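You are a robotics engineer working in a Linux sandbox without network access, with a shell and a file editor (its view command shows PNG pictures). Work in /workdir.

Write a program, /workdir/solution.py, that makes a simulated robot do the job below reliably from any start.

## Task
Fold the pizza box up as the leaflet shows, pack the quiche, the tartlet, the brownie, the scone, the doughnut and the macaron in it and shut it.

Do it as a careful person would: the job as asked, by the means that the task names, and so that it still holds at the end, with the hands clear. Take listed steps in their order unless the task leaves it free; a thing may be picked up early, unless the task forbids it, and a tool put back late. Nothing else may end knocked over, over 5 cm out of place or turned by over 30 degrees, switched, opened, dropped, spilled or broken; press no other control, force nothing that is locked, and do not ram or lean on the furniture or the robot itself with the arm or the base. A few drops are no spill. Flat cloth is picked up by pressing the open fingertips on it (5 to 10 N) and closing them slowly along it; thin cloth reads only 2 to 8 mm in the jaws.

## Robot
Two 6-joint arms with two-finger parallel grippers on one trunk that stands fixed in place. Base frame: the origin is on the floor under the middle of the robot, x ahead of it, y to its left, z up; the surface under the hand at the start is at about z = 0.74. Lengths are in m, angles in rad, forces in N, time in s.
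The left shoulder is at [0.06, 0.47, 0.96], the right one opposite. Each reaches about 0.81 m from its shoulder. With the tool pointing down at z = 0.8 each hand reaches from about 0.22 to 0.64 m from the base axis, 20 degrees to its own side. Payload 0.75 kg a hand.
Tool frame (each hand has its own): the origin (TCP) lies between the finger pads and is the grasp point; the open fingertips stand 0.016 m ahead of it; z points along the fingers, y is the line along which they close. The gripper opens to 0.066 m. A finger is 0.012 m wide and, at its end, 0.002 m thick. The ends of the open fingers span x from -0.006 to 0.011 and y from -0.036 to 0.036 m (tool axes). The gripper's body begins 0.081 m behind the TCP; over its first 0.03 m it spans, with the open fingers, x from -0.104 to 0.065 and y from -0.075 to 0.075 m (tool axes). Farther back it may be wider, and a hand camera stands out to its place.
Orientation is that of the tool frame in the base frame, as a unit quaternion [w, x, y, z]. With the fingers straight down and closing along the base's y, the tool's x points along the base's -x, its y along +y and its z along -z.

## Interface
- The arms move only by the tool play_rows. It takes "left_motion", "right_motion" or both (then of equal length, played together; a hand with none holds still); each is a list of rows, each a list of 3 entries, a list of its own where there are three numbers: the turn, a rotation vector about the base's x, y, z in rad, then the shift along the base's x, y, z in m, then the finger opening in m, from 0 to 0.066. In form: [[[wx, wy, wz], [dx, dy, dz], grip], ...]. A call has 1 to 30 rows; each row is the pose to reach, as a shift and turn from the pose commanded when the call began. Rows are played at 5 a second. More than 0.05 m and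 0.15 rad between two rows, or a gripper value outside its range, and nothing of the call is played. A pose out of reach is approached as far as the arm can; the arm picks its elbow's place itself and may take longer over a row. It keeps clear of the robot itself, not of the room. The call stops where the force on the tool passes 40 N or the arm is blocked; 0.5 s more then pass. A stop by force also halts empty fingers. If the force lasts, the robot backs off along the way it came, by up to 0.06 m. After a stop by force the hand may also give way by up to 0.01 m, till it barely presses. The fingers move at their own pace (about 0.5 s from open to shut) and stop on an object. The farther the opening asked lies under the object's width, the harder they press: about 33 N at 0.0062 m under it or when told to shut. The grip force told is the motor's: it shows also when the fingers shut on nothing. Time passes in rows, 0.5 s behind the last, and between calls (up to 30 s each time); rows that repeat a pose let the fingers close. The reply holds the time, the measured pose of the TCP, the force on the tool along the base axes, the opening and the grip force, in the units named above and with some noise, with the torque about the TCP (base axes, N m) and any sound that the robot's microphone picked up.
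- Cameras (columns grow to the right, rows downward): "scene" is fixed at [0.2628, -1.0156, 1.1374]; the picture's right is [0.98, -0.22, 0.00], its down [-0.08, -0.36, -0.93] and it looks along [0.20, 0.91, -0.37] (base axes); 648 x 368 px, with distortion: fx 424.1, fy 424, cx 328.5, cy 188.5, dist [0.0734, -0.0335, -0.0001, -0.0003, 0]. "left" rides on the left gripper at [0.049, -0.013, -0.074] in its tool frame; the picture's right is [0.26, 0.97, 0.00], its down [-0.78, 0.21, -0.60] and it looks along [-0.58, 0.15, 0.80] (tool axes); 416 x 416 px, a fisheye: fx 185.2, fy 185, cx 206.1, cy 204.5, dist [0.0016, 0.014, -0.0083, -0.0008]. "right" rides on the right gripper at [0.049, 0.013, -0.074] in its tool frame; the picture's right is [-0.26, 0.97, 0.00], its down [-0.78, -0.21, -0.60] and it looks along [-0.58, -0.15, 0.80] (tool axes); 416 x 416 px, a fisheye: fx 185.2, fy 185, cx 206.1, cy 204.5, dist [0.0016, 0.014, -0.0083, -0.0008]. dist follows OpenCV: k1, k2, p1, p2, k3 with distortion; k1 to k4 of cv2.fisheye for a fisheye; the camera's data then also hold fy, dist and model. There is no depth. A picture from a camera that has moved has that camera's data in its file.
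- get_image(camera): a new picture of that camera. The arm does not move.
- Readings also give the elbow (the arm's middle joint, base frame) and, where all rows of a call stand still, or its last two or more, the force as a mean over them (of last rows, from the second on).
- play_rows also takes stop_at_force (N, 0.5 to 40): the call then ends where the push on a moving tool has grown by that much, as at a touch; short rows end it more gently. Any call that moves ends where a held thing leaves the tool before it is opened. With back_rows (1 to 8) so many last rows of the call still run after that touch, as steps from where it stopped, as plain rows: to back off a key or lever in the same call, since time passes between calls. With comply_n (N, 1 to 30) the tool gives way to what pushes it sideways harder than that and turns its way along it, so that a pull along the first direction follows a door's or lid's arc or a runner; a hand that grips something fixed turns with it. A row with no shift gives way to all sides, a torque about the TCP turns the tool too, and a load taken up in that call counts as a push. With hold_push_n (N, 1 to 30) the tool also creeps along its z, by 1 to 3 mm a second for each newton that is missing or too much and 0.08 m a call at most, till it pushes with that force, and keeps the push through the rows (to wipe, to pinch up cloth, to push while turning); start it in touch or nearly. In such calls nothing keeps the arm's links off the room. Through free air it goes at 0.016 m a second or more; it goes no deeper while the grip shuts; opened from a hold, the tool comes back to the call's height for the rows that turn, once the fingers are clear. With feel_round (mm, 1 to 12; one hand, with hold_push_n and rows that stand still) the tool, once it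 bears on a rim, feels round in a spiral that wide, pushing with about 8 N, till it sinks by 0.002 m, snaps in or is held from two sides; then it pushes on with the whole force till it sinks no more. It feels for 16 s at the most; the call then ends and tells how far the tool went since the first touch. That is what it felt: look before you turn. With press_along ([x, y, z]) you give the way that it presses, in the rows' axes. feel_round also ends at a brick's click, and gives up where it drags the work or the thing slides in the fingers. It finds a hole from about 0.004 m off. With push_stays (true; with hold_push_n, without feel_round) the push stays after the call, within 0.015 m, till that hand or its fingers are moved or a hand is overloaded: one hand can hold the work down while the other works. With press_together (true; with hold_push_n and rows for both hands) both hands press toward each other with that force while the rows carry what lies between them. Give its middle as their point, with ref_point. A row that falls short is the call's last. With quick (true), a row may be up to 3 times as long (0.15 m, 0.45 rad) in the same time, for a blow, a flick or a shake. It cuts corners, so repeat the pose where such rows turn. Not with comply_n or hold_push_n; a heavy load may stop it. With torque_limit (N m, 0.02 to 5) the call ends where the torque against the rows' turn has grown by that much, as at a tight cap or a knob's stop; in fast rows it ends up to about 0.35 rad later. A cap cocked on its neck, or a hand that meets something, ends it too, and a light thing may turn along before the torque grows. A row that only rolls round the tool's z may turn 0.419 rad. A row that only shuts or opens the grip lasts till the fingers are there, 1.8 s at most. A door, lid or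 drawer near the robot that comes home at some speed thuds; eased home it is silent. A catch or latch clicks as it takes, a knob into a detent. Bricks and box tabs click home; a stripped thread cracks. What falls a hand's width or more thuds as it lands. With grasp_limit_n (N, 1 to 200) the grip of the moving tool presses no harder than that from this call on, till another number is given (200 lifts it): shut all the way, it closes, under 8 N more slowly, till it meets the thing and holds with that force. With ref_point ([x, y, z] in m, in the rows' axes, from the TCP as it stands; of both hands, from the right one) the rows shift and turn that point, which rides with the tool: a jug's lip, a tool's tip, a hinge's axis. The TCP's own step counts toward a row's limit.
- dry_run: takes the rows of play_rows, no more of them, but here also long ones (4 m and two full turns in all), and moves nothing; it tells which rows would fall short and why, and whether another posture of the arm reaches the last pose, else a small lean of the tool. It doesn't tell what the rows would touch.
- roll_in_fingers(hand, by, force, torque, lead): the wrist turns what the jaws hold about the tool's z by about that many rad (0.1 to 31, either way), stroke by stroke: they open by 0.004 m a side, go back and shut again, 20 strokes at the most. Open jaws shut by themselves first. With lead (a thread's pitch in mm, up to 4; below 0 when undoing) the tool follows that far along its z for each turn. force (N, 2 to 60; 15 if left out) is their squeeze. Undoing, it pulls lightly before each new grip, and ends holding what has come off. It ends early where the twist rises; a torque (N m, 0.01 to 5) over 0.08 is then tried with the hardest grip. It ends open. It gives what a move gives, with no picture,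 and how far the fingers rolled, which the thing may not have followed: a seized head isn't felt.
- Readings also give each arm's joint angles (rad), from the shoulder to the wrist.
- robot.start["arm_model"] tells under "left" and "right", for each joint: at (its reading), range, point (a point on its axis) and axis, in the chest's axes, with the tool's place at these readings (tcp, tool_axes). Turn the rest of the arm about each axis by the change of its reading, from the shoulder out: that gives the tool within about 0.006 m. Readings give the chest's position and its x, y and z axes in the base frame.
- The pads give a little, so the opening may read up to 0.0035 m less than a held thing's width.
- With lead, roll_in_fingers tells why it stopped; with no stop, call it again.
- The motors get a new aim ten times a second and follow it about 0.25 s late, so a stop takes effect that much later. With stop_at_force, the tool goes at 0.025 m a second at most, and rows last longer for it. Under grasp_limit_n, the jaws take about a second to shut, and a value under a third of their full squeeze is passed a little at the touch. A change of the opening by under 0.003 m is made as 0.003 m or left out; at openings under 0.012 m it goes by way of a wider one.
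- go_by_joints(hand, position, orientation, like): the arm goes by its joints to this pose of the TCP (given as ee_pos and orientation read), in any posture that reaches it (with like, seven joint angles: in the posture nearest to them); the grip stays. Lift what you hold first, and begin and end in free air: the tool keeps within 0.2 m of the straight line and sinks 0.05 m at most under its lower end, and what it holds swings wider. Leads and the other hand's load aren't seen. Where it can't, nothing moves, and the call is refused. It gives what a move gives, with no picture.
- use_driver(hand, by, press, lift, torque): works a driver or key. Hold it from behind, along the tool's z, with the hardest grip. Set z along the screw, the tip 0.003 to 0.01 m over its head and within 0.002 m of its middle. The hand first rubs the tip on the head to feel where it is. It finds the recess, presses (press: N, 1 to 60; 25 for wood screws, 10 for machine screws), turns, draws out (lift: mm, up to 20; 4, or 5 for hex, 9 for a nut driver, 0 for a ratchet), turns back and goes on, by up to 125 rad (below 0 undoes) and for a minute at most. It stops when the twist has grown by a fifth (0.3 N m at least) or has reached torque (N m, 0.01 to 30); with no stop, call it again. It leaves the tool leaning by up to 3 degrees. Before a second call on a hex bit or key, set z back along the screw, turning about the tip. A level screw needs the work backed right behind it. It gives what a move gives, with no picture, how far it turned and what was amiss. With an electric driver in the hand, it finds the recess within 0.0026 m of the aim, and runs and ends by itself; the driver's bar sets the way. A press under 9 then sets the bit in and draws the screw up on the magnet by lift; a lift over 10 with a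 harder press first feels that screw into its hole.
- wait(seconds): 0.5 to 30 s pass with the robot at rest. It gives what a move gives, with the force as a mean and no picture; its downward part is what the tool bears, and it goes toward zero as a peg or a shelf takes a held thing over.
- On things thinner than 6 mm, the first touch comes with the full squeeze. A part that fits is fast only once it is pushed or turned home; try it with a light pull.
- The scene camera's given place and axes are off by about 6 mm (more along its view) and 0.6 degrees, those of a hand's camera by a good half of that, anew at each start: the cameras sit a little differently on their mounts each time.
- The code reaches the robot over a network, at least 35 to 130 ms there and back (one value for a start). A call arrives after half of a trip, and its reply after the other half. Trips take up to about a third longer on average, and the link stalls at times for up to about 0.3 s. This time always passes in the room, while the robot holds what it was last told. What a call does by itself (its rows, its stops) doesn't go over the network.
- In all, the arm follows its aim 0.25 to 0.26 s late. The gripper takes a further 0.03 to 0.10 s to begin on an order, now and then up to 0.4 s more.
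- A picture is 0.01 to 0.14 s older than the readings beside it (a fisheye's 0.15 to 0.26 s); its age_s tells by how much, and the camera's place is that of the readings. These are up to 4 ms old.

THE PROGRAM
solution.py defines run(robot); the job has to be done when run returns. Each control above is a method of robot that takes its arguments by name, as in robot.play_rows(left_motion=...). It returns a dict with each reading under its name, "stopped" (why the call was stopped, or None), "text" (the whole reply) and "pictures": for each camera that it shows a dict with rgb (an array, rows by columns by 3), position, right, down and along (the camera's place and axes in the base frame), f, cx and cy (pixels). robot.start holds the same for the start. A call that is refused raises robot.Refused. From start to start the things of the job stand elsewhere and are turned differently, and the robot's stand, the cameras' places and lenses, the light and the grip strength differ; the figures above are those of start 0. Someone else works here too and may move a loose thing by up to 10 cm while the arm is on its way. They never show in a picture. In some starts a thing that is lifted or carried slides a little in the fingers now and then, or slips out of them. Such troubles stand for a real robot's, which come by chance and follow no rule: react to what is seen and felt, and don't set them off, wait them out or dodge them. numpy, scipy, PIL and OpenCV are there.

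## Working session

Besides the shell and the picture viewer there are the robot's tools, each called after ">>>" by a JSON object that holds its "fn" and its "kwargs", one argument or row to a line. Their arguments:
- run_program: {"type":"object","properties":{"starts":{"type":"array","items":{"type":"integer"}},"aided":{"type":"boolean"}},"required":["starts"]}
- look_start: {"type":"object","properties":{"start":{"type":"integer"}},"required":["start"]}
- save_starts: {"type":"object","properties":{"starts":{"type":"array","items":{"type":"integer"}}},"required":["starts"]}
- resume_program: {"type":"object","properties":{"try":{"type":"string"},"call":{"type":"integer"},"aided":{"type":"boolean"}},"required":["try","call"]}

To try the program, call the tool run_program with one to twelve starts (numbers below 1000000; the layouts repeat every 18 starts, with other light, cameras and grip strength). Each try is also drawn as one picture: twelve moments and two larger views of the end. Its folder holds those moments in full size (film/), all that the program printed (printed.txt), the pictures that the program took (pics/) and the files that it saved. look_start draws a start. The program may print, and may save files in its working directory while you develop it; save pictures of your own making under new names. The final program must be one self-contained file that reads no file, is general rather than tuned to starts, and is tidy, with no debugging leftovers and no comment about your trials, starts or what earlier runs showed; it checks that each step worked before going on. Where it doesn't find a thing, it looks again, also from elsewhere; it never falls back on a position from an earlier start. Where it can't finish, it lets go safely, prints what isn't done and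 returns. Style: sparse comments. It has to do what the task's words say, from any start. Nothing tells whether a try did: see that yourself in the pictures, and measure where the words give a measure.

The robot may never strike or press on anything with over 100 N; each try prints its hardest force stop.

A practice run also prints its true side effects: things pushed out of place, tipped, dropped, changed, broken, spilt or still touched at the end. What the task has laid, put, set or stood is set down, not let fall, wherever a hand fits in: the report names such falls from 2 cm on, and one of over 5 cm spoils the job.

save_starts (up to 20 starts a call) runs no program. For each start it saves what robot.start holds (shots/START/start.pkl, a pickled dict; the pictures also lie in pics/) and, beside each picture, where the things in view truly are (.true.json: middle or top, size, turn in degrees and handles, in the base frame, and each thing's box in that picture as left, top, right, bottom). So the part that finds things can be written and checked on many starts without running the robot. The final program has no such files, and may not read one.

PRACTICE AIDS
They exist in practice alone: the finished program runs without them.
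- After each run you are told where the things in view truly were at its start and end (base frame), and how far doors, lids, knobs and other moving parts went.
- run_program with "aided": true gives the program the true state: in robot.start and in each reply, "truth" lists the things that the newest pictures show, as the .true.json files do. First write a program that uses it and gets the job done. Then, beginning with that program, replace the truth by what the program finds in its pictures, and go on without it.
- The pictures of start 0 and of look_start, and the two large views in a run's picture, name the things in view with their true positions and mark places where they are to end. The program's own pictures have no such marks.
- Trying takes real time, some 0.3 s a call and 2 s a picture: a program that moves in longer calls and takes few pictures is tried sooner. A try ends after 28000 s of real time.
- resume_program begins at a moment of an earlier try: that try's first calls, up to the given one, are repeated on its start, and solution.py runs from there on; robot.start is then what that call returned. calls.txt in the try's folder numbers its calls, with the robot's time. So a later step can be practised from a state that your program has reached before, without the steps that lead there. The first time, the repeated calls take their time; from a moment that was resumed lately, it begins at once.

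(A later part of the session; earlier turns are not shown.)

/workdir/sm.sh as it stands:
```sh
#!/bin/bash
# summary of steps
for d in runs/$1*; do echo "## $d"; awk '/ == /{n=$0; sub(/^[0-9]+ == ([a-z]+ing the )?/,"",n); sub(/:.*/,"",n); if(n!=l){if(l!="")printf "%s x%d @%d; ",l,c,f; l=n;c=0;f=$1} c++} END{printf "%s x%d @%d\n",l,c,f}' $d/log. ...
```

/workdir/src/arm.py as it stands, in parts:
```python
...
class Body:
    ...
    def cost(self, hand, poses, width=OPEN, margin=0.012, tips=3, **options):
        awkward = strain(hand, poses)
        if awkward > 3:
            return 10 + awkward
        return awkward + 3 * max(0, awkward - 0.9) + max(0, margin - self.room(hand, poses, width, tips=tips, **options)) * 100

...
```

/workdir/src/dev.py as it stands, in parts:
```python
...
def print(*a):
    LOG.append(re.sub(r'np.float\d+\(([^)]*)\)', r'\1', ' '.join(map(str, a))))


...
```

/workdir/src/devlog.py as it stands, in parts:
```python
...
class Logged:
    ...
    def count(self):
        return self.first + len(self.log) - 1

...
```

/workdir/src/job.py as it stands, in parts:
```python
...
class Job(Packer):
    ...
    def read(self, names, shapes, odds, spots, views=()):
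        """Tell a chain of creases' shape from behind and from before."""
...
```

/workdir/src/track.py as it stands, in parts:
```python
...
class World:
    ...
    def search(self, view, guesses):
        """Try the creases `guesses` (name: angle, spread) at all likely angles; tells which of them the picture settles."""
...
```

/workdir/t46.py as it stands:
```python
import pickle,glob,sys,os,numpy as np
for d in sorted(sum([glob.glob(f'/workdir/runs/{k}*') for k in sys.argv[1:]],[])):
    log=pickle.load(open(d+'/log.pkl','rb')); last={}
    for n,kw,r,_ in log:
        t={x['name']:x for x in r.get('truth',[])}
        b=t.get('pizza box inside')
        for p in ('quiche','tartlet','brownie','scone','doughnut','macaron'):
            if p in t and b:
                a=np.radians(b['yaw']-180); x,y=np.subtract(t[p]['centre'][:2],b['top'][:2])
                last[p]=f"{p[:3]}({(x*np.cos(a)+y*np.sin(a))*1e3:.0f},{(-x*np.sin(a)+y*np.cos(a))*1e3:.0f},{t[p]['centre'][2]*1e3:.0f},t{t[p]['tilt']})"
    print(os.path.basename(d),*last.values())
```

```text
truly, at the start (base frame, m): pizza box middle [0.394, -0.216, 0.741], turned 166.0 degrees; quiche middle [0.491, 0.295, 0.759], turned -146.0 degrees; pizza box inside top [0.394, -0.217, 0.743], turned 166.0 degrees; tartlet middle [0.423, 0.249, 0.759], turned -146.0 degrees; brownie middle [0.537, 0.226, 0.76], turned -146.0 degrees; scone middle [0.469, 0.181, 0.763], turned -146.0 degrees; doughnut middle [0.582, 0.158, 0.761], turned -146.0 degrees; macaron middle [0.514, 0.113, 0.761], turned -146.0 degrees; pizza box right front ear middle [0.306, -0.063, 0.741], turned to -0.0 degrees (shut 90.0, open 0.0); pizza box front wall middle [0.424, -0.092, 0.741], turned to -0.0 degrees (shut 90.0, open 0.0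); pizza box wall top middle [0.431, -0.065, 0.741], turned to -0.0 degrees (shut 90.0, open 0.0); pizza box inner wall middle [0.437, -0.038, 0.741], turned to 0.0 degrees (shut 90.0, open 0.0); pizza box right side middle [0.276, -0.187, 0.741], turned to 0.0 degrees (shut 90.0, open 0.0); pastry board middle [0.503, 0.204, 0.745], turned -146.0 degrees; pizza box left front ear middle [0.542, -0.12, 0.741], turned to -0.0 degrees (shut 90.0, open 0.0); pizza box left side middle [0.513, -0.244, 0.741], turned to 0.0 degrees (shut 90.0, open 0.0)
truly, at the end (base frame, m): pizza box middle [0.361, -0.038, 0.741], turned 178.0 degrees; pizza box inside top [0.361, -0.04, 0.743], turned 178.0 degrees; pizza box back wall middle [0.358, -0.141, 0.767], turned to 87.6 degrees (shut 90.0, open 0.0); pizza box wall top middle [0.364, 0.06, 0.792], turned to 83.8 degrees (shut 90.0, open 0.0); pastry board middle [0.503, 0.204, 0.745], turned -146.0 degrees; pizza box front wall middle [0.364, 0.064, 0.767], turned to 89.5 degrees (shut 90.0, open 0.0); pizza box lid middle [0.36, -0.045, 0.788], turned to 94.3 degrees (shut 90.0, open 0.0); pizza box inner wall middle [0.363, 0.056, 0.768], turned to 95.4 degrees (shut 90.0, open 0.0); pizza box right lid wing middle [0.27, -0.04, 0.768], turned to 93.0 degrees (shut 90.0, open 0.0); pizza box right side middle [0.264, -0.035, 0.767], turned to 89.6 degrees (shut 90.0, open 0.0); pizza box left side middle [0.457, -0.041, 0.767], turned to 89.6 degrees (shut 90.0, open 0.0)
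truly, parts that move: pizza box right front ear turns from 90 (shut) to 0 (open) degrees: -0 at the start, -12.2 to 172 on the way, 89.6 at the end; pizza box front wall turns from 90 (shut) to 0 (open) degrees: -0 at the start, -0 to 91.2 on the way, 89.5 at the end; pizza box wall top turns from 90 (shut) to 0 (open) degrees: -0 at the start, -0.2 to 98.4 on the way, 83.8 at the end; pizza box inner wall turns from 90 (shut) to 0 (open) degrees: 0 at the start, 0 to 119.3 on the way, 95.4 at the end; pizza box right side turns from 90 (shut) to 0 (open) degrees: 0 at the start, 0 to 140.5 on the way, 89.6 at the end; pizza box left front ear turns from 90 (shut) to 0 (open) degrees: -0 at the start, -12.6 to 172 on the way, 89.6 at the end; pizza box left side turns from 90 (shut) to 0 (open) degrees: 0 at the start, 0 to 140.6 on the way, 89.6 at the end; pizza box right back ear turns from 90 (shut) to 0 (open) degrees: 0 at the start, -12.2 to 172 on the way, 89.5 at the end
982 calls, cpu 159
  stop right in row 5 (right hand): the held thing left the tool;
  lid edges 46 46
  shapes (158, 88.0, 94.0, 85.0) (105, 83.0, 41.0, 54.0)
LEFT []

start 144: the program ran to its end; ended at 1288 s after 785 calls; force stops 0; side effects: none; picture: runs/140_start144/film.png
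truly, at the start (base frame, m): pizza box middle [0.435, -0.171, 0.741], turned 179.0 degrees; quiche middle [0.557, 0.168, 0.759], turned -24.0 degrees; pizza box inside top [0.435, -0.173, 0.743], turned 179.0 degrees; tartlet middle [0.632, 0.135, 0.759], turned -24.0 degrees; brownie middle [0.59, 0.243, 0.76], turned -24.0 degrees; scone middle [0.665, 0.21, 0.763], turned -24.0 degrees; doughnut middle [0.622, 0.318, 0.761], turned -24.0 degrees; macaron middle [0.697, 0.286, 0.761], turned -24.0 degrees; pizza box right front ear middle [0.316, -0.042, 0.741], turned to -0.0 degrees (shut 90.0, open 0.0); pizza box right side middle [0.313, -0.169, 0.741], turned to 0.0 degrees (shut 90.0, open 0.0); pastry board middle [0.627, 0.227, 0.745], turned -24.0 degrees; pizza box front wall middle [0.437, -0.045, 0.741], turned to -0.0 degrees (shut 90.0, open 0.0); pizza box wall top middle [0.438, -0.016, 0.741], turned to -0.0 degrees (shut 90.0, open 0.0); pizza box inner wall middle [0.438, 0.012, 0.741], turned to 0.0 degrees (shut 90.0, open 0.0); pizza box right back ear middle [0.311, -0.295, 0.741], turned to 0.0 degrees (shut 90.0, open 0.0); pizza box back wall middle [0.432, -0.298, 0.741], turned to -0.0 degrees (shut 90.0, open 0.0)
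truly, at the end (base frame, m): pizza box inside top [0.368, -0.043, 0.743], turned 178.0 degrees; pizza box back wall middle [0.366, -0.144, 0.767], turned to 87.6 degrees (shut 90.0, open 0.0); pizza box wall top middle [0.371, 0.057, 0.792], turned to 89.3 degrees (shut 90.0, open 0.0); pizza box lid middle [0.368, -0.049, 0.788], turned to 94.3 degrees (shut 90.0, open 0.0); pizza box right lid wing middle [0.277, -0.043, 0.768], turned to 91.7 degrees (shut 90.0, open 0.0); pizza box right side middle [0.272, -0.039, 0.767], turned to 89.6 degrees (shut 90.0, open 0.0); pizza box front wall middle [0.371, 0.06, 0.767], turned to 89.4 degrees (shut 90.0, open 0.0); pizza box inner wall middle [0.371, 0.053, 0.767], turned to 89.9 degrees (shut 90.0, open 0.0); pizza box lid flap middle [0.371, 0.048, 0.764], turned to 85.4 degrees (shut 90.0, open 0.0); pizza box left side middle [0.465, -0.044, 0.767], turned to 89.6 degrees (shut 90.0, open 0.0); pastry board middle [0.627, 0.227, 0.745], turned -24.0 degrees
truly, parts that move: pizza box right front ear turns from 90 (shut) to 0 (open) degrees: -0 at the start, -7.6 to 172 on the way, 89.6 at the end; pizza box right side turns from 90 (shut) to 0 (open) degrees: 0 at the start, 0 to 138.2 on the way, 89.6 at the end; pizza box front wall turns from 90 (shut) to 0 (open) degrees: -0 at the start, -0.1 to 90.9 on the way, 89.4 at the end; pizza box wall top turns from 90 (shut) to 0 (open) degrees: -0 at the start, -0.2 to 97.4 on the way, 89.3 at the end; pizza box inner wall turns from 90 (shut) to 0 (open) degrees: 0 at the start, 0 to 109.8 on the way, 89.9 at the end; pizza box right back ear turns from 90 (shut) to 0 (open) degrees: 0 at the start, -7.5 to 172 on the way, 89.5 at the end; pizza box back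 wall turns from 90 (shut) to 0 (open) degrees: -0 at the start, -2.4 to 90.5 on the way, 87.6 at the end; pizza box left front ear turns from 90 (shut) to 0 (open) degrees: -0 at the start, -7.2 to 172 on the way, 89.6 at the end
785 calls, cpu 118
  stop right in row 3 (right hand): the held thing left the tool;
  lid edges 47 47
  shapes (218, 88.0, 93.0, 85.0) (127, 55.0, -15.0, 59.0)
LEFT []

start 145: the program ran to its end; ended at 1256 s after 805 calls; force stops 0; side effects: none; picture: runs/140_start145/film.png
truly, at the start (base frame, m): pizza box middle [0.509, -0.207, 0.741], turned -167.0 degrees; quiche middle [0.398, 0.144, 0.759], turned -12.0 degrees; pizza box inside top [0.51, -0.208, 0.743], turned -167.0 degrees; tartlet middle [0.478, 0.127, 0.759], turned -12.0 degrees; brownie middle [0.415, 0.224, 0.76], turned -12.0 degrees; scone middle [0.495, 0.207, 0.763], turned -12.0 degrees; doughnut middle [0.433, 0.304, 0.761], turned -12.0 degrees; macaron middle [0.513, 0.287, 0.761], turned -12.0 degrees; pizza box right front ear middle [0.362, -0.11, 0.741], turned to -0.0 degrees (shut 90.0, open 0.0); pastry board middle [0.455, 0.216, 0.745], turned -12.0 degrees; pizza box inner wall middle [0.468, -0.028, 0.741], turned to 0.0 degrees (shut 90.0, open 0.0); pizza box wall top middle [0.474, -0.055, 0.741], turned to -0.0 degrees (shut 90.0, open 0.0); pizza box front wall middle [0.48, -0.083, 0.741], turned to -0.0 degrees (shut 90.0, open 0.0); pizza box right side middle [0.391, -0.234, 0.741], turned to 0.0 degrees (shut 90.0, open 0.0); pizza box left front ear middle [0.599, -0.055, 0.741], turned to -0.0 degrees (shut 90.0, open 0.0); pizza box right back ear middle [0.42, -0.357, 0.741], turned to 0.0 degrees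 (shut 90.0, open 0.0)
truly, at the end (base frame, m): pizza box middle [0.362, -0.039, 0.741], turned 179.0 degrees; pizza box inside top [0.362, -0.041, 0.743], turned 179.0 degrees; pizza box right back ear middle [0.292, -0.136, 0.767], turned to 89.4 degrees (shut 90.0, open 0.0); pizza box back wall middle [0.361, -0.141, 0.767], turned to 87.6 degrees (shut 90.0, open 0.0); pastry board middle [0.455, 0.215, 0.745], turned -12.0 degrees; pizza box wall top middle [0.364, 0.06, 0.792], turned to 89.2 degrees (shut 90.0, open 0.0); pizza box front wall middle [0.364, 0.063, 0.767], turned to 89.4 degrees (shut 90.0, open 0.0); pizza box inner wall middle [0.364, 0.056, 0.767], turned to 89.9 degrees (shut 90.0, open 0.0); pizza box lid middle [0.362, -0.046, 0.788], turned to 94.3 degrees (shut 90.0, open 0.0); pizza box right lid wing middle [0.271, -0.042, 0.768], turned to 92.4 degrees (shut 90.0, open 0.0); pizza box right side middle [0.266, -0.037, 0.767], turned to 89.6 degrees (shut 90.0, open 0.0); pizza box left lid wing middle [0.453, -0.045, 0.768], turned to 93.8 degrees (shut 90.0, open 0.0); pizza box left side middle [0.459, -0.04, 0.767], turned to 89.6 degrees (shut 90.0, open 0.0)
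truly, parts that move: pizza box right front ear turns from 90 (shut) to 0 (open) degrees: -0 at the start, -18.4 to 172 on the way, 89.6 at the end; pizza box inner wall turns from 90 (shut) to 0 (open) degrees: 0 at the start, 0 to 114.6 on the way, 89.9 at the end; pizza box wall top turns from 90 (shut) to 0 (open) degrees: -0 at the start, -0.3 to 98.2 on the way, 89.2 at the end; pizza box front wall turns from 90 (shut) to 0 (open) degrees: -0 at the start, -0 to 91.3 on the way, 89.4 at the end; pizza box right side turns from 90 (shut) to 0 (open) degrees: 0 at the start, 0 to 142.9 on the way, 89.6 at the end; pizza box left front ear turns from 90 (shut) to 0 (open) degrees: -0 at the start, -9 to 172 on the way, 89.6 at the end; pizza box right back ear turns from 90 (shut) to 0 (open) degrees: 0 at the start, -18.4 to 172 on the way, 89.4 at the end; pizza box back wall turns from 90 (shut) to 0 (open) degrees: -0 at the start, -2.5 to 90.5 on the way, 87.6 at the end
805 calls, cpu 123
packing the quiche: it has moved
  lid edges 89 89
  shapes (185, 91.0, 91.0, 87.0) (122, 64.0, -32.0, 63.0)
LEFT []
```

```bash
cd /workdir && ./sm.sh 140 6 | sed 's/ @[0-9]*//g; s/quiche x1; tartlet x1; brownie x1; scone x1; doughnut x1; macaron x1/food/' | cut -c1-260; python3 t46.py 140 2>&1 | tail -14 | cut -c1-200; grep -h -B3 -A2 "^  stop.*force\|^  stop.*40" runs/140_start134/log.txt runs/140_start142/log.txt | cut -c1-170
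```

```text
## runs/140_start134
box x1; side- x5; side+ x4; back ear- x1; back ear+ x1; front ear+ x1; front ear- x1; front wall x2; flap x2; wing- x3; wing+ x3; back wall x1; food; lid x1
      1 LEFT []
      1 folding the side-: stopped in row 17 (right hand): the force on the tool passed its limit at 40 N (the reading
11
## runs/140_start135
box x1; side- x4; side+ x4; back ear- x1; back ear+ x1; front ear+ x1; front ear- x1; front wall x2; flap x2; wing- x3; wing+ x4; back wall x1; quiche x2; tartlet x1; brownie x1; scone x1; doughnut x1; macaron x1; lid x1
      1 LEFT []
      1 packing the quiche: it has slipped from the fingers
8
## runs/140_start136
box x1; side- x4; side+ x5; back ear- x1; back ear+ x1; front ear+ x1; front ear- x1; front wall x2; flap x2; wing- x3; wing+ x3; back wall x1; food; lid x1
      1 LEFT []
9
## runs/140_start137
box x1; side- x7; side+ x5; back ear- x1; back ear+ x1; front ear+ x2; front ear- x1; front wall x3; flap x3; wing- x3; wing+ x3; back wall x1; food; lid x1
      1 LEFT []
      1 locking the front wall: the card does not give way
8
## runs/140_start138
box x1; side- x4; side+ x4; back ear- x1; back ear+ x1; front ear+ x1; front ear- x1; front wall x3; flap x2; wing- x3; wing+ x3; back wall x1; quiche x1; tartlet x1; brownie x1; scone x2; doughnut x1; macaron x1; lid x1
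      1 LEFT []
      1 packing the scone: it has slipped from the fingers
10
## runs/140_start139
box x1; side- x4; side+ x6; back ear- x2; back ear+ x1; front ear+ x1; front ear- x1; front wall x3; flap x2; wing- x4; wing+ x4; back wall x1; quiche x2; tartlet x1; brownie x1; scone x1; doughnut x1; macaron x1; lid x1
      1 LEFT []
      1 folding the back ear-: the ear is in the way
      1 folding the front ear-: row 16 (row 16: the arm would meet the other arm; short by 0.034 m and 0.035 rad)
      1 locking the front wall: nothing is under the fingertips
      1 packing the quiche: it has slipped from the fingers
6
## runs/140_start140
box x1; side- x4; side+ x4; back ear- x1; back ear+ x1; front ear+ x1; front ear- x1; front wall x2; flap x3; wing- x3; wing+ x5; back wall x1; food; lid x1
      1 LEFT []
8
## runs/140_start141
box x1; side- x4; side+ x4; back ear- x1; back ear+ x1; front ear+ x1; front ear- x1; front wall x2; flap x2; wing- x3; wing+ x3; back wall x1; food; lid x1
      1 LEFT []
10
## runs/140_start142
box x1; side- x4; side+ x6; back ear- x1; back ear+ x1; front ear+ x1; front ear- x1; front wall x2; flap x3; wing- x4; wing+ x5; back wall x1; quiche x3; tartlet x1; brownie x1; scone x1; doughnut x1; macaron x1; lid x1
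      1 LEFT []
      1 folding the side+: stopped in row 10 (right hand): the force on the tool passed its limit at 40 N (the reading
      1 packing the quiche: it has moved
8
## runs/140_start143
box x1; side- x4; side+ x4; back ear- x2; back ear+ x1; front ear+ x1; front ear- x1; front wall x7; flap x2; wing- x3; wing+ x3; back wall x1; food; lid x1
      1 LEFT []
      1 folding the back ear-: the ear is in the way
      1 locking the front wall: nothing is under the fingertips
      1 locking the front wall: row 2 (row 2: the arm would meet the robot's body; short by 0.012 m and 0.122 rad)
      2 locking the front wall: the card does not give way
10
## runs/140_start144
box x1; side- x4; side+ x6; back ear- x1; back ear+ x1; front ear+ x1; front ear- x1; front wall x2; flap x2; wing- x3; wing+ x4; back wall x1; food; lid x1
      1 LEFT []
8
## runs/140_start145
box x1; side- x3; side+ x5; back ear- x1; back ear+ x1; front ear+ x1; front ear- x1; front wall x3; flap x3; wing- x4; wing+ x3; back wall x1; quiche x3; tartlet x1; brownie x1; scone x1; doughnut x1; macaron x1; lid x1
      1 LEFT []
      1 locking the front wall: nothing is under the fingertips
      2 packing the quiche: it has moved
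11
140_start134 qui(38,-62,752,t0) tar(-38,-55,752,t0) bro(35,-8,753,t0) sco(-39,-2,756,t0) dou(36,44,754,t0) mac(-41,48,754,t0)
140_start135 qui(39,-65,752,t0) tar(-35,-63,752,t0) bro(35,-5,753,t0) sco(-35,-1,756,t0) dou(38,44,754,t0) mac(-38,51,754,t0)
140_start136 qui(42,-60,752,t0) tar(-38,-64,752,t0) bro(35,-12,753,t0) sco(-37,-6,756,t0) dou(37,37,754,t0) mac(-35,53,754,t0)
140_start137 qui(41,-61,752,t0) tar(-34,-59,752,t0) bro(37,1,753,t0) sco(-35,0,756,t0) dou(36,50,754,t0) mac(-37,55,754,t0)
140_start138 qui(40,-63,752,t0) tar(-34,-57,752,t0) bro(37,-4,753,t0) sco(-36,-7,756,t0) dou(35,48,754,t0) mac(-39,46,754,t0)
140_start139 qui(39,-59,752,t0) tar(-36,-64,752,t0) bro(36,-8,753,t0) sco(-39,-7,756,t0) dou(36,44,754,t0) mac(-39,49,754,t0)
140_start140 qui(41,-63,752,t0) tar(-34,-59,752,t0) bro(37,-3,753,t0) sco(-35,-3,756,t0) dou(37,49,754,t0) mac(-37,53,754,t0)
140_start141 qui(37,-53,752,t0) tar(-37,-58,752,t0) bro(35,-2,753,t0) sco(-37,1,756,t0) dou(34,47,754,t0) mac(-37,53,754,t0)
140_start142 qui(37,-51,752,t0) tar(-39,-65,752,t0) bro(31,-3,753,t0) sco(-37,-9,756,t0) dou(33,42,754,t0) mac(-39,42,754,t0)
140_start143 qui(39,-61,752,t0) tar(-37,-67,752,t0) bro(31,-13,753,t0) sco(-40,-1,756,t0) dou(28,45,754,t0) mac(-45,52,754,t0)
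140_start144 qui(42,-62,752,t0) tar(-32,-63,752,t0) bro(39,-2,753,t0) sco(-38,-2,756,t0) dou(37,47,754,t0) mac(-34,61,754,t0)
140_start145 qui(36,-60,752,t0) tar(-40,-61,752,t0) bro(33,-8,753,t0) sco(-40,-2,756,t0) dou(34,45,754,t0) mac(-41,46,754,t0)
  chose right [0.03 0.  ] 0.3 cost 0.00 strain 0.00
5 look r 0.93/108 e(-2,-1,-0):
7 pinned: r(0,0,2) w0 g17 F(0,-1,20)
  stop right in row 17 (right hand): the force on the tool passed
folding the side-: stopped in row 17 (right hand): the force on the tool passed its limit at 40 N (the readings are from after the stop); the commanded pose is now the me
15 look l 0.52/236 0.89/282 0.89/281 e(-1,-1,0): box(378,-176,741,9,t0)
--
121 look r 0.89/67 e(2,3,1):
124 catch -0.045 floor -1.0 (w60) a7: r(2,-2,0) w54 g7 F(5,2,22)
125 bend 16 r0.01 (w55) a7: s+=19 r(-1,-1,0) w54 g6 F(11,2,26)
  stop right in row 10 (right hand): the force on the tool passed
folding the side+: stopped in row 10 (right hand): the force on the tool passed its limit at 40 N (the readings are from after the stop); the commanded pose is now the me
131 look r 0.95/161 e(3,5,1) [s+~16 lead 5]: s+=16 box(400,-220,741,-2,t0)
```

```bash
cd /workdir && awk '/== locking the front wall/{f=1} /== folding the flap/{f=0} f' runs/140_start143/log.txt | cut -c1-170 | grep -v "chose" | head -150
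```

```text
292 == locking the front wall:
297 look r 0.86/146 e(1,0,-1) [front~-6 !] [top~13 !]:
301 put at [ 0.38  -0.188 -0.15 ]: box(378,-184,741,-8,t0) r(1,2,2) w40 g0 F(-0,0,-1)
302 look r 0.89/106 e(2,-3,-1) [front~-6 !] [top~12 !]:
307 look r 0.89/67 e(3,-1,-1) [front~-6 !]:
313 look l 0.90/146 e(3,1,-1) [top~8 !]: s-=88 box(380,-186,744,-8,t1)
317 tipped: s-=83 box(380,-187,756,-9,t6) l(-1,-0,-0) w66 g0 F(0,-2,-2) r(-0,1,1) w2 g33 F(-0,1,-1)
318 step (w66): l(-1,2,-1) w66 g0 F(-2,3,1)
319 down: s-=90 front=5 top=2 inner=2 box(378,-191,742,-9,t0) l(-0,2,-2) w66 g0 F(-1,4,-0) r(-0,0,0) w2 g33 F(-0,-1,2)
320 step (w66): l(0,4,-2) w66 g0 F(-1,5,0)
321 step (w66): front=10 top=6 inner=5 l(2,5,-2) w66 g0 F(1,4,-2)
322 step (w66): front=15 top=9 inner=8 box(378,-194,741,-10,t0) l(4,5,-2) w66 g0 F(-0,4,-3)
323 step (w66): front=28 l(3,4,-0) w66 g0 F(1,2,-3)
324 step (w66): front=43 l(3,2,1) w66 g0 F(0,3,-1)
325 step (w66): front=59 l(3,0,3) w66 g0 F(-2,5,1)
326 step (w66): front=70 top=8 inner=6 l(2,0,0) w66 g0 F(-1,5,2)
327 step (w66): fe-=91 front=91 top=10 l(-7,-2,-4) w66 g0 F(-1,7,2)
328 step (w66): fe+=96 fe-=104 top=17 inner=12 l(-4,-3,-1) w66 g0 F(-3,8,5)
329 step (w66): fe-=108 top=29 l(-4,-4,2) w66 g0 F(-3,7,6)
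330 step (w66): top=41 l(-4,-4,4) w66 g0 F(-2,4,8)
331 step (w66): fe+=98 fe-=96 top=58 l(-4,-5,3) w65 g0 F(-2,2,9)
332 step (w66): fe+=96 fe-=90 front=89 top=82 l(-4,-5,0) w65 g0 F(-2,-1,7)
  shapes (153, 51.0, 49.0, 3.0) (153, 49.0, 43.0, 12.0)
342 look l 0.79/271 e(3,-0,-1) [front~51 lead -1] [top~49 lead -1] [inner~3 lead -1]: s-=84 fe+=89 front=50 top=52 inner=2
342 == locking the front wall:
347 look r 0.83/117 e(2,1,-1):
351 put at [ 0.38 -0.14 -0.15]: box(377,-138,742,-9,t0) r(1,2,-0) w40 g0 F(-0,0,-2)
352 look r 0.82/173 e(-7,-3,0) [s-~91 !]:
357 look r 0.83/67 e(-4,-2,0) [s-~89 !]:
363 look l 0.87/233 e(4,-3,-0): s-=88 box(376,-133,747,-9,t2)
366 step (w43): front=52 l(1,3,-1) w43 g0 F(-2,2,1)
367 step (w43): front=65 l(1,1,-0) w43 g0 F(-2,3,2)
368 step (w42): front=74 top=56 l(1,1,-1) w43 g0 F(-1,3,1)
369 step (w42): front=84 l(1,1,-0) w43 g0 F(-1,3,1)
370 step (w41): fe+=98 fe-=92 front=91 top=60 l(3,3,-0) w43 g0 F(-1,5,4)
371 step (w42): fe-=96 top=71 inner=5 box(378,-136,746,-9,t2) l(4,4,-2) w43 g0 F(-0,6,4)
372 step (w43): top=78 l(-1,0,1) w43 g0 F(-1,5,3)
373 step (w42): top=82 inner=9 l(-0,-0,2) w43 g0 F(-1,6,6)
374 step (w40): top=86 back=-2 l(-1,-1,2) w40 g0 F(-2,6,7)
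375 step (w38): s-=90 top=88 inner=13 l(-1,-4,4) w37 g0 F(-2,6,8)
376 step (w34): fe+=96 top=92 inner=19 l(-1,-5,5) w34 g2 F(-0,4,8)
377 step (w31): fe+=93 fe-=93 top=98 inner=25 l(-1,-4,4) w31 g1 F(-2,4,9)
  stop left in row 3 (left hand): the held thing left the tool; 
379 step (w27): fe+=92 fe-=92 top=97 inner=47 l(-4,-3,-1) w27 g1 F(-0,-0,5)
381 closed: fe-=90 top=75 inner=93 l(-7,-7,5) w15 g20 F(1,-8,1)
382 rock -0.06: fe+=90 top=70 inner=110 l(-3,-2,4) w9 g31 F(1,-4,2)
383 light: l(-4,-3,3) w9 g13 F(2,-6,1)
390 look r 0.82/95 e(2,-4,-0) [s+~81 !]: s+=88 box(381,-131,743,-9,t1)
  touch -21
locking the front wall: nothing is under the fingertips
401 look l 0.56/264 0.73/221 0.78/252 e(8,27,-0) [front~91 !] [top~66 !] [inner~106 !]: s+=85 s-=85 fe+=86 fe-=86 front=53 top=52 inner=62 box(373,-119,741,-9,t0)
  shapes (123, 59.0, 58.0, 49.0) (94, 68.0, 1.0, 0.0)
407 look l 0.60/278 e(4,5,-1) [front~59 !] [top~58 !] [inner~49 !]:
407 == locking the front wall:
412 look r 0.87/168 e(4,3,-1) [front~59 !] [top~59 !] [inner~48 !]: back=-0
416 put at [ 0.377 -0.14  -0.15 ]: fe-=88 box(371,-144,742,-9,t0) r(1,1,-0) w40 g0 F(-0,0,-2)
417 look r 0.86/181 e(-4,-1,0) [s-~90 !] [front~59 !] [top~59 !] [inner~48 !]:
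422 look r 0.82/66 e(-1,-1,0) [front~59 !] [inner~47 !]:
428 look l 0.80/189 e(7,-3,-1) [top~61 !] [inner~48 !]: s-=88 box(370,-142,745,-9,t2)
431 step (w40): fe+=89 front=55 l(2,1,2) w40 g0 F(-2,3,4)
432 step (w39): fe+=102 front=65 l(2,-2,3) w38 g4 F(-2,4,2)
433 step (w38): fe+=112 front=72 l(2,-1,4) w37 g2 F(-0,4,3)
434 step (w37): fe+=115 front=77 top=34 inner=82 box(370,-146,745,-10,t1) l(4,-1,5) w34 g23 F(-1,5,5)
435 step (w36): top=36 back=-2 l(4,1,7) w39 g12 F(-2,7,12)
436 step (w38): front=75 top=42 inner=75 l(2,1,5) w40 g5 F(1,-1,10)
437 step (w35): front=78 top=31 inner=85 box(371,-149,745,-10,t2) l(5,-1,10) w39 g11 F(-3,11,21)
438 step (w31): front=84 top=7 inner=107 l(5,-5,14) w36 g20 F(-3,9,24)
439 step (w27): front=85 top=4 inner=109 l(5,-8,18) w36 g33 F(-3,10,27)
locking the front wall: the card does not give way
447 look l 0.85/280 e(2,2,-0) [front~56 lead 11] [top~59 !] [inner~50 !]: s-=84 fe+=91 front=52 top=34 inner=65 box(370,-146,741,-10,t0)
  shapes (163, 51.0, 56.0, 43.0) (162, 49.0, 69.0, 31.0)
453 look l 0.91/248 e(3,-1,-1) [top~56 !] [inner~43 !]: s+=82
453 == locking the front wall:
460 look r 0.88/68 e(5,-1,-0) [top~55 !] [inner~43 !]: back=0
466 look l 0.90/214 e(2,-2,-0) [top~53 !] [inner~45 !]: s-=89 box(375,-145,743,-11,t1)
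469 step (w42): l(2,2,3) w42 g0 F(-1,3,1)
470 step (w41): front=58 top=39 inner=69 l(3,2,-0) w42 g0 F(-2,4,1)
471 step (w41): front=71 l(2,-0,1) w40 g2 F(-1,4,1)
472 step (w40): fe+=103 front=80 top=37 l(1,-0,2) w40 g2 F(-0,4,2)
473 step (w39): fe+=112 front=88 top=35 inner=75 l(0,-1,2) w39 g0 F(-2,4,3)
474 step (w38): fe+=89 front=81 top=48 inner=80 l(-1,3,-4) w38 g2 F(-1,2,2)
475 step (w35): front=83 inner=85 l(-1,2,-2) w33 g2 F(-1,4,2)
476 step (w31): front=86 top=52 l(-0,1,-1) w31 g1 F(-1,6,2)
477 step (w27): fe+=92 fe-=90 front=90 top=55 inner=90 l(-0,-1,1) w27 g2 F(-2,7,2)
479 closed: fe+=90 top=66 inner=114 l(-1,-1,5) w10 g11 F(-2,0,-0)
480 rock -0.06: top=60 inner=119 l(1,-1,4) w8 g34 F(2,-4,2)
481 light: l(1,-0,4) w8 g13 F(2,-4,2)
488 look r 0.80/80 e(3,-2,-0) [s+~82 !] [s-~84 !] [top~70 !] [inner~106 !]: s+=88
490 on wall: r(0,-0,-1) w0 g26 F(-1,-1,14)
492 drag 18: top=75 inner=105 l(1,-1,3) w9 g12 F(-2,0,16) r(-4,-9,-20) w0 g26 F(-0,-0,6)
494 drag 26: l(-0,0,-0) w9 g12 F(-1,1,10) r(-10,-10,-24) w0 g25 F(-1,0,11)
496 drag 26: l(-1,1,-3) w9 g6 F(0,-1,8) r(-11,-10,-24) w0 g26 F(-1,1,12)
498 home: l(2,3,-2) w30 g0 F(2,-4,-1) r(-11,-11,-26) w0 g26 F(-0,2,11)
  shapes (146, 91.0, 81.0, 100.0) (82, 59.0, 59.0, 51.0)
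510 look l 0.85/271 e(2,-1,0) [fe-~84 !] [top~81 !] [inner~100 !]: top=74 box(379,-143,741,-12,t0)
510 == locking the front wall:
517 look r 0.88/58 e(2,-2,0) [top~81 !] [inner~100 !]:
523 look l 0.85/129 e(4,1,-1) [inner~100 !]: box(374,-142,744,-11,t1)
527 closed: top=71 inner=109 l(-3,-5,-0) w10 g15 F(1,-6,-0)
528 rock -0.06: top=65 inner=114 l(-2,-4,0) w8 g31 F(2,-5,-0)
529 light: top=64 box(373,-139,745,-11,t2) l(-2,-3,0) w8 g14 F(2,-5,0)
535 look r 0.79/79 e(5,-2,-0) [s+~83 !] [top~71 !] [inner~106 !]:
537 on wall: r(1,-0,-1) w0 g26 F(2,1,15)
539 drag 18: top=68 inner=112 box(373,-135,741,-11,t0) l(-1,2,-1) w9 g12 F(0,-0,13) r(-7,-9,-21) w0 g26 F(-0,1,7)
locking the front wall: row 2 (row 2: the arm would meet the robot's body; short by 0.012 m and 0.122 rad)
550 look l 0.55/298 0.74/222 0.76/266 e(5,30,-1) [s-~89 !] [front~90 !] [top~62 !] [inner~106 !]: s+=83 s-=84 fe+=87 fe-=87 front=52 top=35 inner=71 box(373,-129,741,-12,
  shapes (135, 54.0, 64.0, 42.0) (106, 71.0, 10.0, 1.0)
556 look l 0.71/279 e(4,1,-0) [top~64 !] [inner~42 !]:
556 == locking the front wall:
563 look r 0.87/70 e(3,-0,-0) [inner~43 !]:
569 look l 0.85/187 e(4,2,-0) [top~61 !] [inner~44 !]: s-=89
572 step (w40): l(2,2,-0) w41 g0 F(-1,2,2)
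573 step (w40): front=59 top=38 l(2,2,0) w41 g0 F(-1,4,1)
574 step (w39): fe+=100 front=70 l(2,-2,3) w38 g1 F(0,4,1)
575 step (w38): fe+=110 fe-=89 front=77 l(2,-2,5) w38 g0 F(-0,2,4)
576 step (w37): fe+=122 front=86 l(2,-4,5) w38 g1 F(-0,2,5)
577 step (w38): l(1,-3,4) w39 g2 F(-0,0,9)
578 step (w35): top=33 inner=77 l(1,-4,10) w36 g6 F(-1,3,15)
579 step (w31): front=89 top=22 inner=88 l(1,-6,14) w34 g11 F(-5,6,20)
580 step (w27): fe+=120 fe-=103 front=91 top=5 inner=104 l(1,-9,18) w32 g19 F(-6,6,26)
locking the front wall: the card does not give way
588 look l 0.91/270 e(3,-1,-0) [front~53 lead 14] [top~59 !] [inner~46 !]: s-=84 fe+=91 fe-=88 front=52 top=30 inner=71
  shapes (160, 45.0, 72.0, 33.0) (157, 52.0, 56.0, 45.0)
594 look l 0.88/239 e(5,-4,-0) [front~45 !] [top~72 !] [inner~33 !]:
594 == locking the front wall:
601 look r 0.90/70 e(5,-3,-0) [front~45 !] [inner~33 !]:
607 look l 0.76/209 e(7,-8,-1) [front~46 !] [top~69 !] [inner~34 !]: s-=89 box(376,-128,742,-12,t0)
611 step (w41): top=35 l(2,1,2) w41 g0 F(-2,2,2)
612 step (w40): front=60 top=37 inner=74 l(2,1,1) w41 g0 F(-2,4,2)
613 step (w40): fe+=100 front=74 top=34 l(3,0,2) w39 g1 F(-1,5,2)
614 step (w39): fe+=116 front=85 l(2,-1,2) w39 g2 F(-0,4,2)
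  stop left in row 3 (left hand): the held thing left the tool; 
616 step (w38): fe+=102 inner=86 box(375,-132,743,-13,t1) l(1,2,-1) w38 g1 F(0,4,3)
617 step (w38): fe+=89 front=82 top=42 l(-1,3,-4) w38 g1 F(0,3,3)
618 step (w35): front=85 top=46 l(-1,2,-3) w34 g1 F(-1,5,3)
619 step (w31): fe+=92 front=90 inner=91 l(-2,1,-2) w31 g2 F(-1,6,2)
620 step (w27): fe-=90 top=48 inner=96 l(-1,0,-1) w28 g3 F(-2,8,1)
  stop left in row 4 (left hand): the held thing left the tool; 
623 closed: fe+=90 top=63 inner=117 l(-3,-1,-6) w10 g15 F(3,-6,-1)
624 rock -0.06: top=60 inner=119 l(-3,-0,-6) w8 g31 F(3,-5,-0)
625 light: l(-3,0,-6) w8 g14 F(2,-5,-1)
632 look r 0.89/72 e(5,-4,0) [s+~83 !] [s-~83 !] [top~69 !] [inner~106 !]: s+=88
634 on wall: r(-1,-0,1) w0 g26 F(-3,-1,15)
636 drag 18: top=80 inner=100 l(0,-0,-0) w9 g13 F(-0,0,13) r(-2,-1,-2) w0 g26 F(-0,-1,16) <heard: click, click>
638 home: top=84 inner=95 l(-1,1,-4) w30 g0 F(2,-3,-1) r(-2,-1,-2) w0 g26 F(1,-0,25)
  shapes (176, 91.0, 81.0, 100.0) (98, 72.0, 39.0, 3.0)
650 look l 0.84/317 e(5,-2,-0):
```

```bash
cd /workdir && cat > t66.py <<'EOF'
import sys,glob,re
for run in sys.argv[1:]:
  for d in sorted(glob.glob(f'runs/{run}*')):
    L=open(d+'/log.txt').read().splitlines()
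    for i,l in enumerate(L):
        if ' light:' in l:
            out=[]
            for m in L[i+1:i+16]:
                if 'shapes' in m or '==' in m: break
                if 'chose' in m: out.append(re.sub(r' cost.*','',m).replace('  chose right','c'))
                elif 'look r' in m: out.append(re.search(r'e\(\S+',m)[0])
                elif 'touch' in m: out.append(m.strip())
                elif 'on wall' in m or 'drag' in m or 'home' in m:
                    out.append(m.split()[1][:4]+re.search(r' r(\(\S+\))',m)[1]+'*'*m.count('click'))
                elif not m[0].isdigit() and m[0]!=' ': out.append('!'+m[24:40])
            print(d[-3:],l.split()[0],'*'*sum(m.count('click') for m in L[i-5:i+1]),' '.join(out))
EOF
python3 t66.py 140 127 124; ls runs | tr '\n' ' ' | grep -o "1[0-9][0-9]_" | sort | uniq -c | awk '$1>3{printf "%s%s ",$2,$1}'
```

```text
134 385  c 1 0.6 0.3 e(-1,-4,-0) on(-1,0,-2) drag(-1,-2,-4)** home(-1,-2,-4)
135 354  c 1 0.6 0.3 e(-2,6,2) on(1,-0,0) drag(-1,-1,-3) home(-1,-1,-3)
136 383  c 1 0.6 0.3 e(-7,1,-0) on(1,-0,0) drag(-1,-0,-2)** home(-1,-1,-3)
137 488  c 1 0.6 0.3 e(6,-3,-1) on(0,0,-1) drag(-3,1,-3)** home(-3,-0,-4)
138 392  c 1 0.6 0.3 e(2,-4,0) on(0,0,0) drag(-1,-1,-2)** home(-1,-2,-2)
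139 427  c 1 0.6 0.3 e(2,-6,0) touch -17 !nothing is under
139 472  c 1 0.6 0.3 e(1,-2,-1) on(1,-0,1) drag(-3,0,-1) home(-3,-0,-2)
140 385  c 1 0.6 0.3 e(3,-2,0) on(0,-0,-1) drag(-0,-1,-3) home(-0,-2,-3)
141 359  c 1 0.6 0.3 e(2,-2,-1) on(0,1,-1) drag(-0,-0,-3)** home(-0,-1,-3)
142 395  c 1 0.6 0.3 e(0,2,1) on(1,-0,0) drag(-3,-0,-2) home(-3,-2,-3)
143 383  c 1 0.6 0.3 e(2,-4,-0) touch -21 !nothing is under
143 481  c 1 0.6 0.3 e(3,-2,-0) on(0,-0,-1) drag(-4,-9,-20) drag(-10,-10,-24) drag(-11,-10,-24) home(-11,-11,-26)
143 529  c 1 0.6 0.3 e(5,-2,-0) on(1,-0,-1) drag(-7,-9,-21) !row 2 (row 2: th
143 625  c 1 0.6 0.3 e(5,-4,0) on(-1,-0,1) drag(-2,-1,-2)** home(-2,-1,-2)
144 396  c 1 0.6 0.3 e(0,-5,-1) on(1,-0,-1) drag(-2,-0,-4)** home(-2,-1,-4)
145 357  c 1 0.6 0.3 e(0,2,-1) touch -17 !nothing is under
145 415  c 1 0.6 0.45 e(6,3,0) on(-1,1,1) drag(-2,0,-1)** home(-3,-1,-2)
110 368  c 1 0.6 0.3 e(5,-2,-1) touch -4 on(-4,-10,-17) drag(-7,-10,-20) drag(-9,-11,-22)** home(-13,-12,-28)
111 390  c 1 0.6 0.3 e(5,6,1) on(0,0,1) drag(-3,-0,-1)** home(-3,-1,-2)
112 419  c 1 0.6 0.3 e(-1,3,0) on(-0,-0,-1)** home(-0,-2,-2)
113 426  c 1 0.6 0.3 e(4,-9,-0) on(2,-2,-0) drag(2,-3,-2)** home(2,-4,-2)
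114 429  c 1 0.6 0.3 e(5,2,0) on(-0,-1,-1) drag(-2,-1,-3) home(-1,-2,-3)
115 375  c 1 0.6 0.3 e(-5,1,-0) on(1,0,2) drag(-2,-0,-0)** home(-3,-1,-1)
116 377  c 1 0.6 0.3 e(-1,-3,-0) on(1,0,-2) drag(-2,-1,-4)** home(-2,-1,-4)
117 406  c 1 0.6 0.3 e(-3,6,1) on(2,1,1) drag(1,-0,-0)** home(0,-1,-1)
118 465  c 1 0.6 0.3 e(-5,0,-1) on(1,-1,3) drag(-1,-0,0)** home(-1,-1,-1)
119 377  c 1 0.6 0.3 e(4,-3,-1) on(0,-1,-0) drag(-1,-1,-2)** home(-1,-2,-2)
120 426  c 1 0.6 0.3 e(2,-5,-1) on(1,0,-1) drag(-1,-1,-3)** home(-1,-1,-4)
121 369  c 1 0.6 0.3 e(3,-5,0) on(1,-0,-2) drag(-2,-2,-4) home(-2,-2,-4)
t21 459  c 1 0.6 0.3 e(7,6,1) on(-1,-1,-0) drag(-3,-2,-2)** home(-3,-3,-3)
t22 400  c 1 0.6 0.3 e(3,4,1) on(2,0,3) drag(1,0,1) home(1,-1,0)
t25 369  c 1 0.6 0.3 e(-6,1,-1) on(1,2,1) drag(-0,1,-1)** home(-1,0,-1)
t28 367  c 1 0.6 0.3 e(-5,-1,-0) on(0,0,-1) drag(-2,0,-3)** home(-2,-0,-5)
t50 390  c 1 0.6 0.3 e(4,-3,-1) touch -4 on(-1,-1,-0) drag(-6,-10,-20) drag(-10,-11,-23) drag(-10,-11,-23) home(-10,-11,-23)
t50 439  c 1 0.6 0.3 e(2,-1,0) on(1,0,-0) drag(-1,-0,-2)** home(-1,-0,-2)
t71 381  c 1 0.6 0.3 e(0,-3,-0) touch -4 on(-3,-9,-18) drag(-8,-8,-20) drag(-8,-8,-20) drag(-8,-8,-21) home(-11,-8,-23)
t71 428  c 1 0.6 0.3 e(2,-3,-0) touch -3 on(-1,-1,0) drag(-4,-1,-2) home(-4,-1,-3)
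101_4 110_6 113_4 121_6 124_6 125_10 127_12 130_12 140_12 
```

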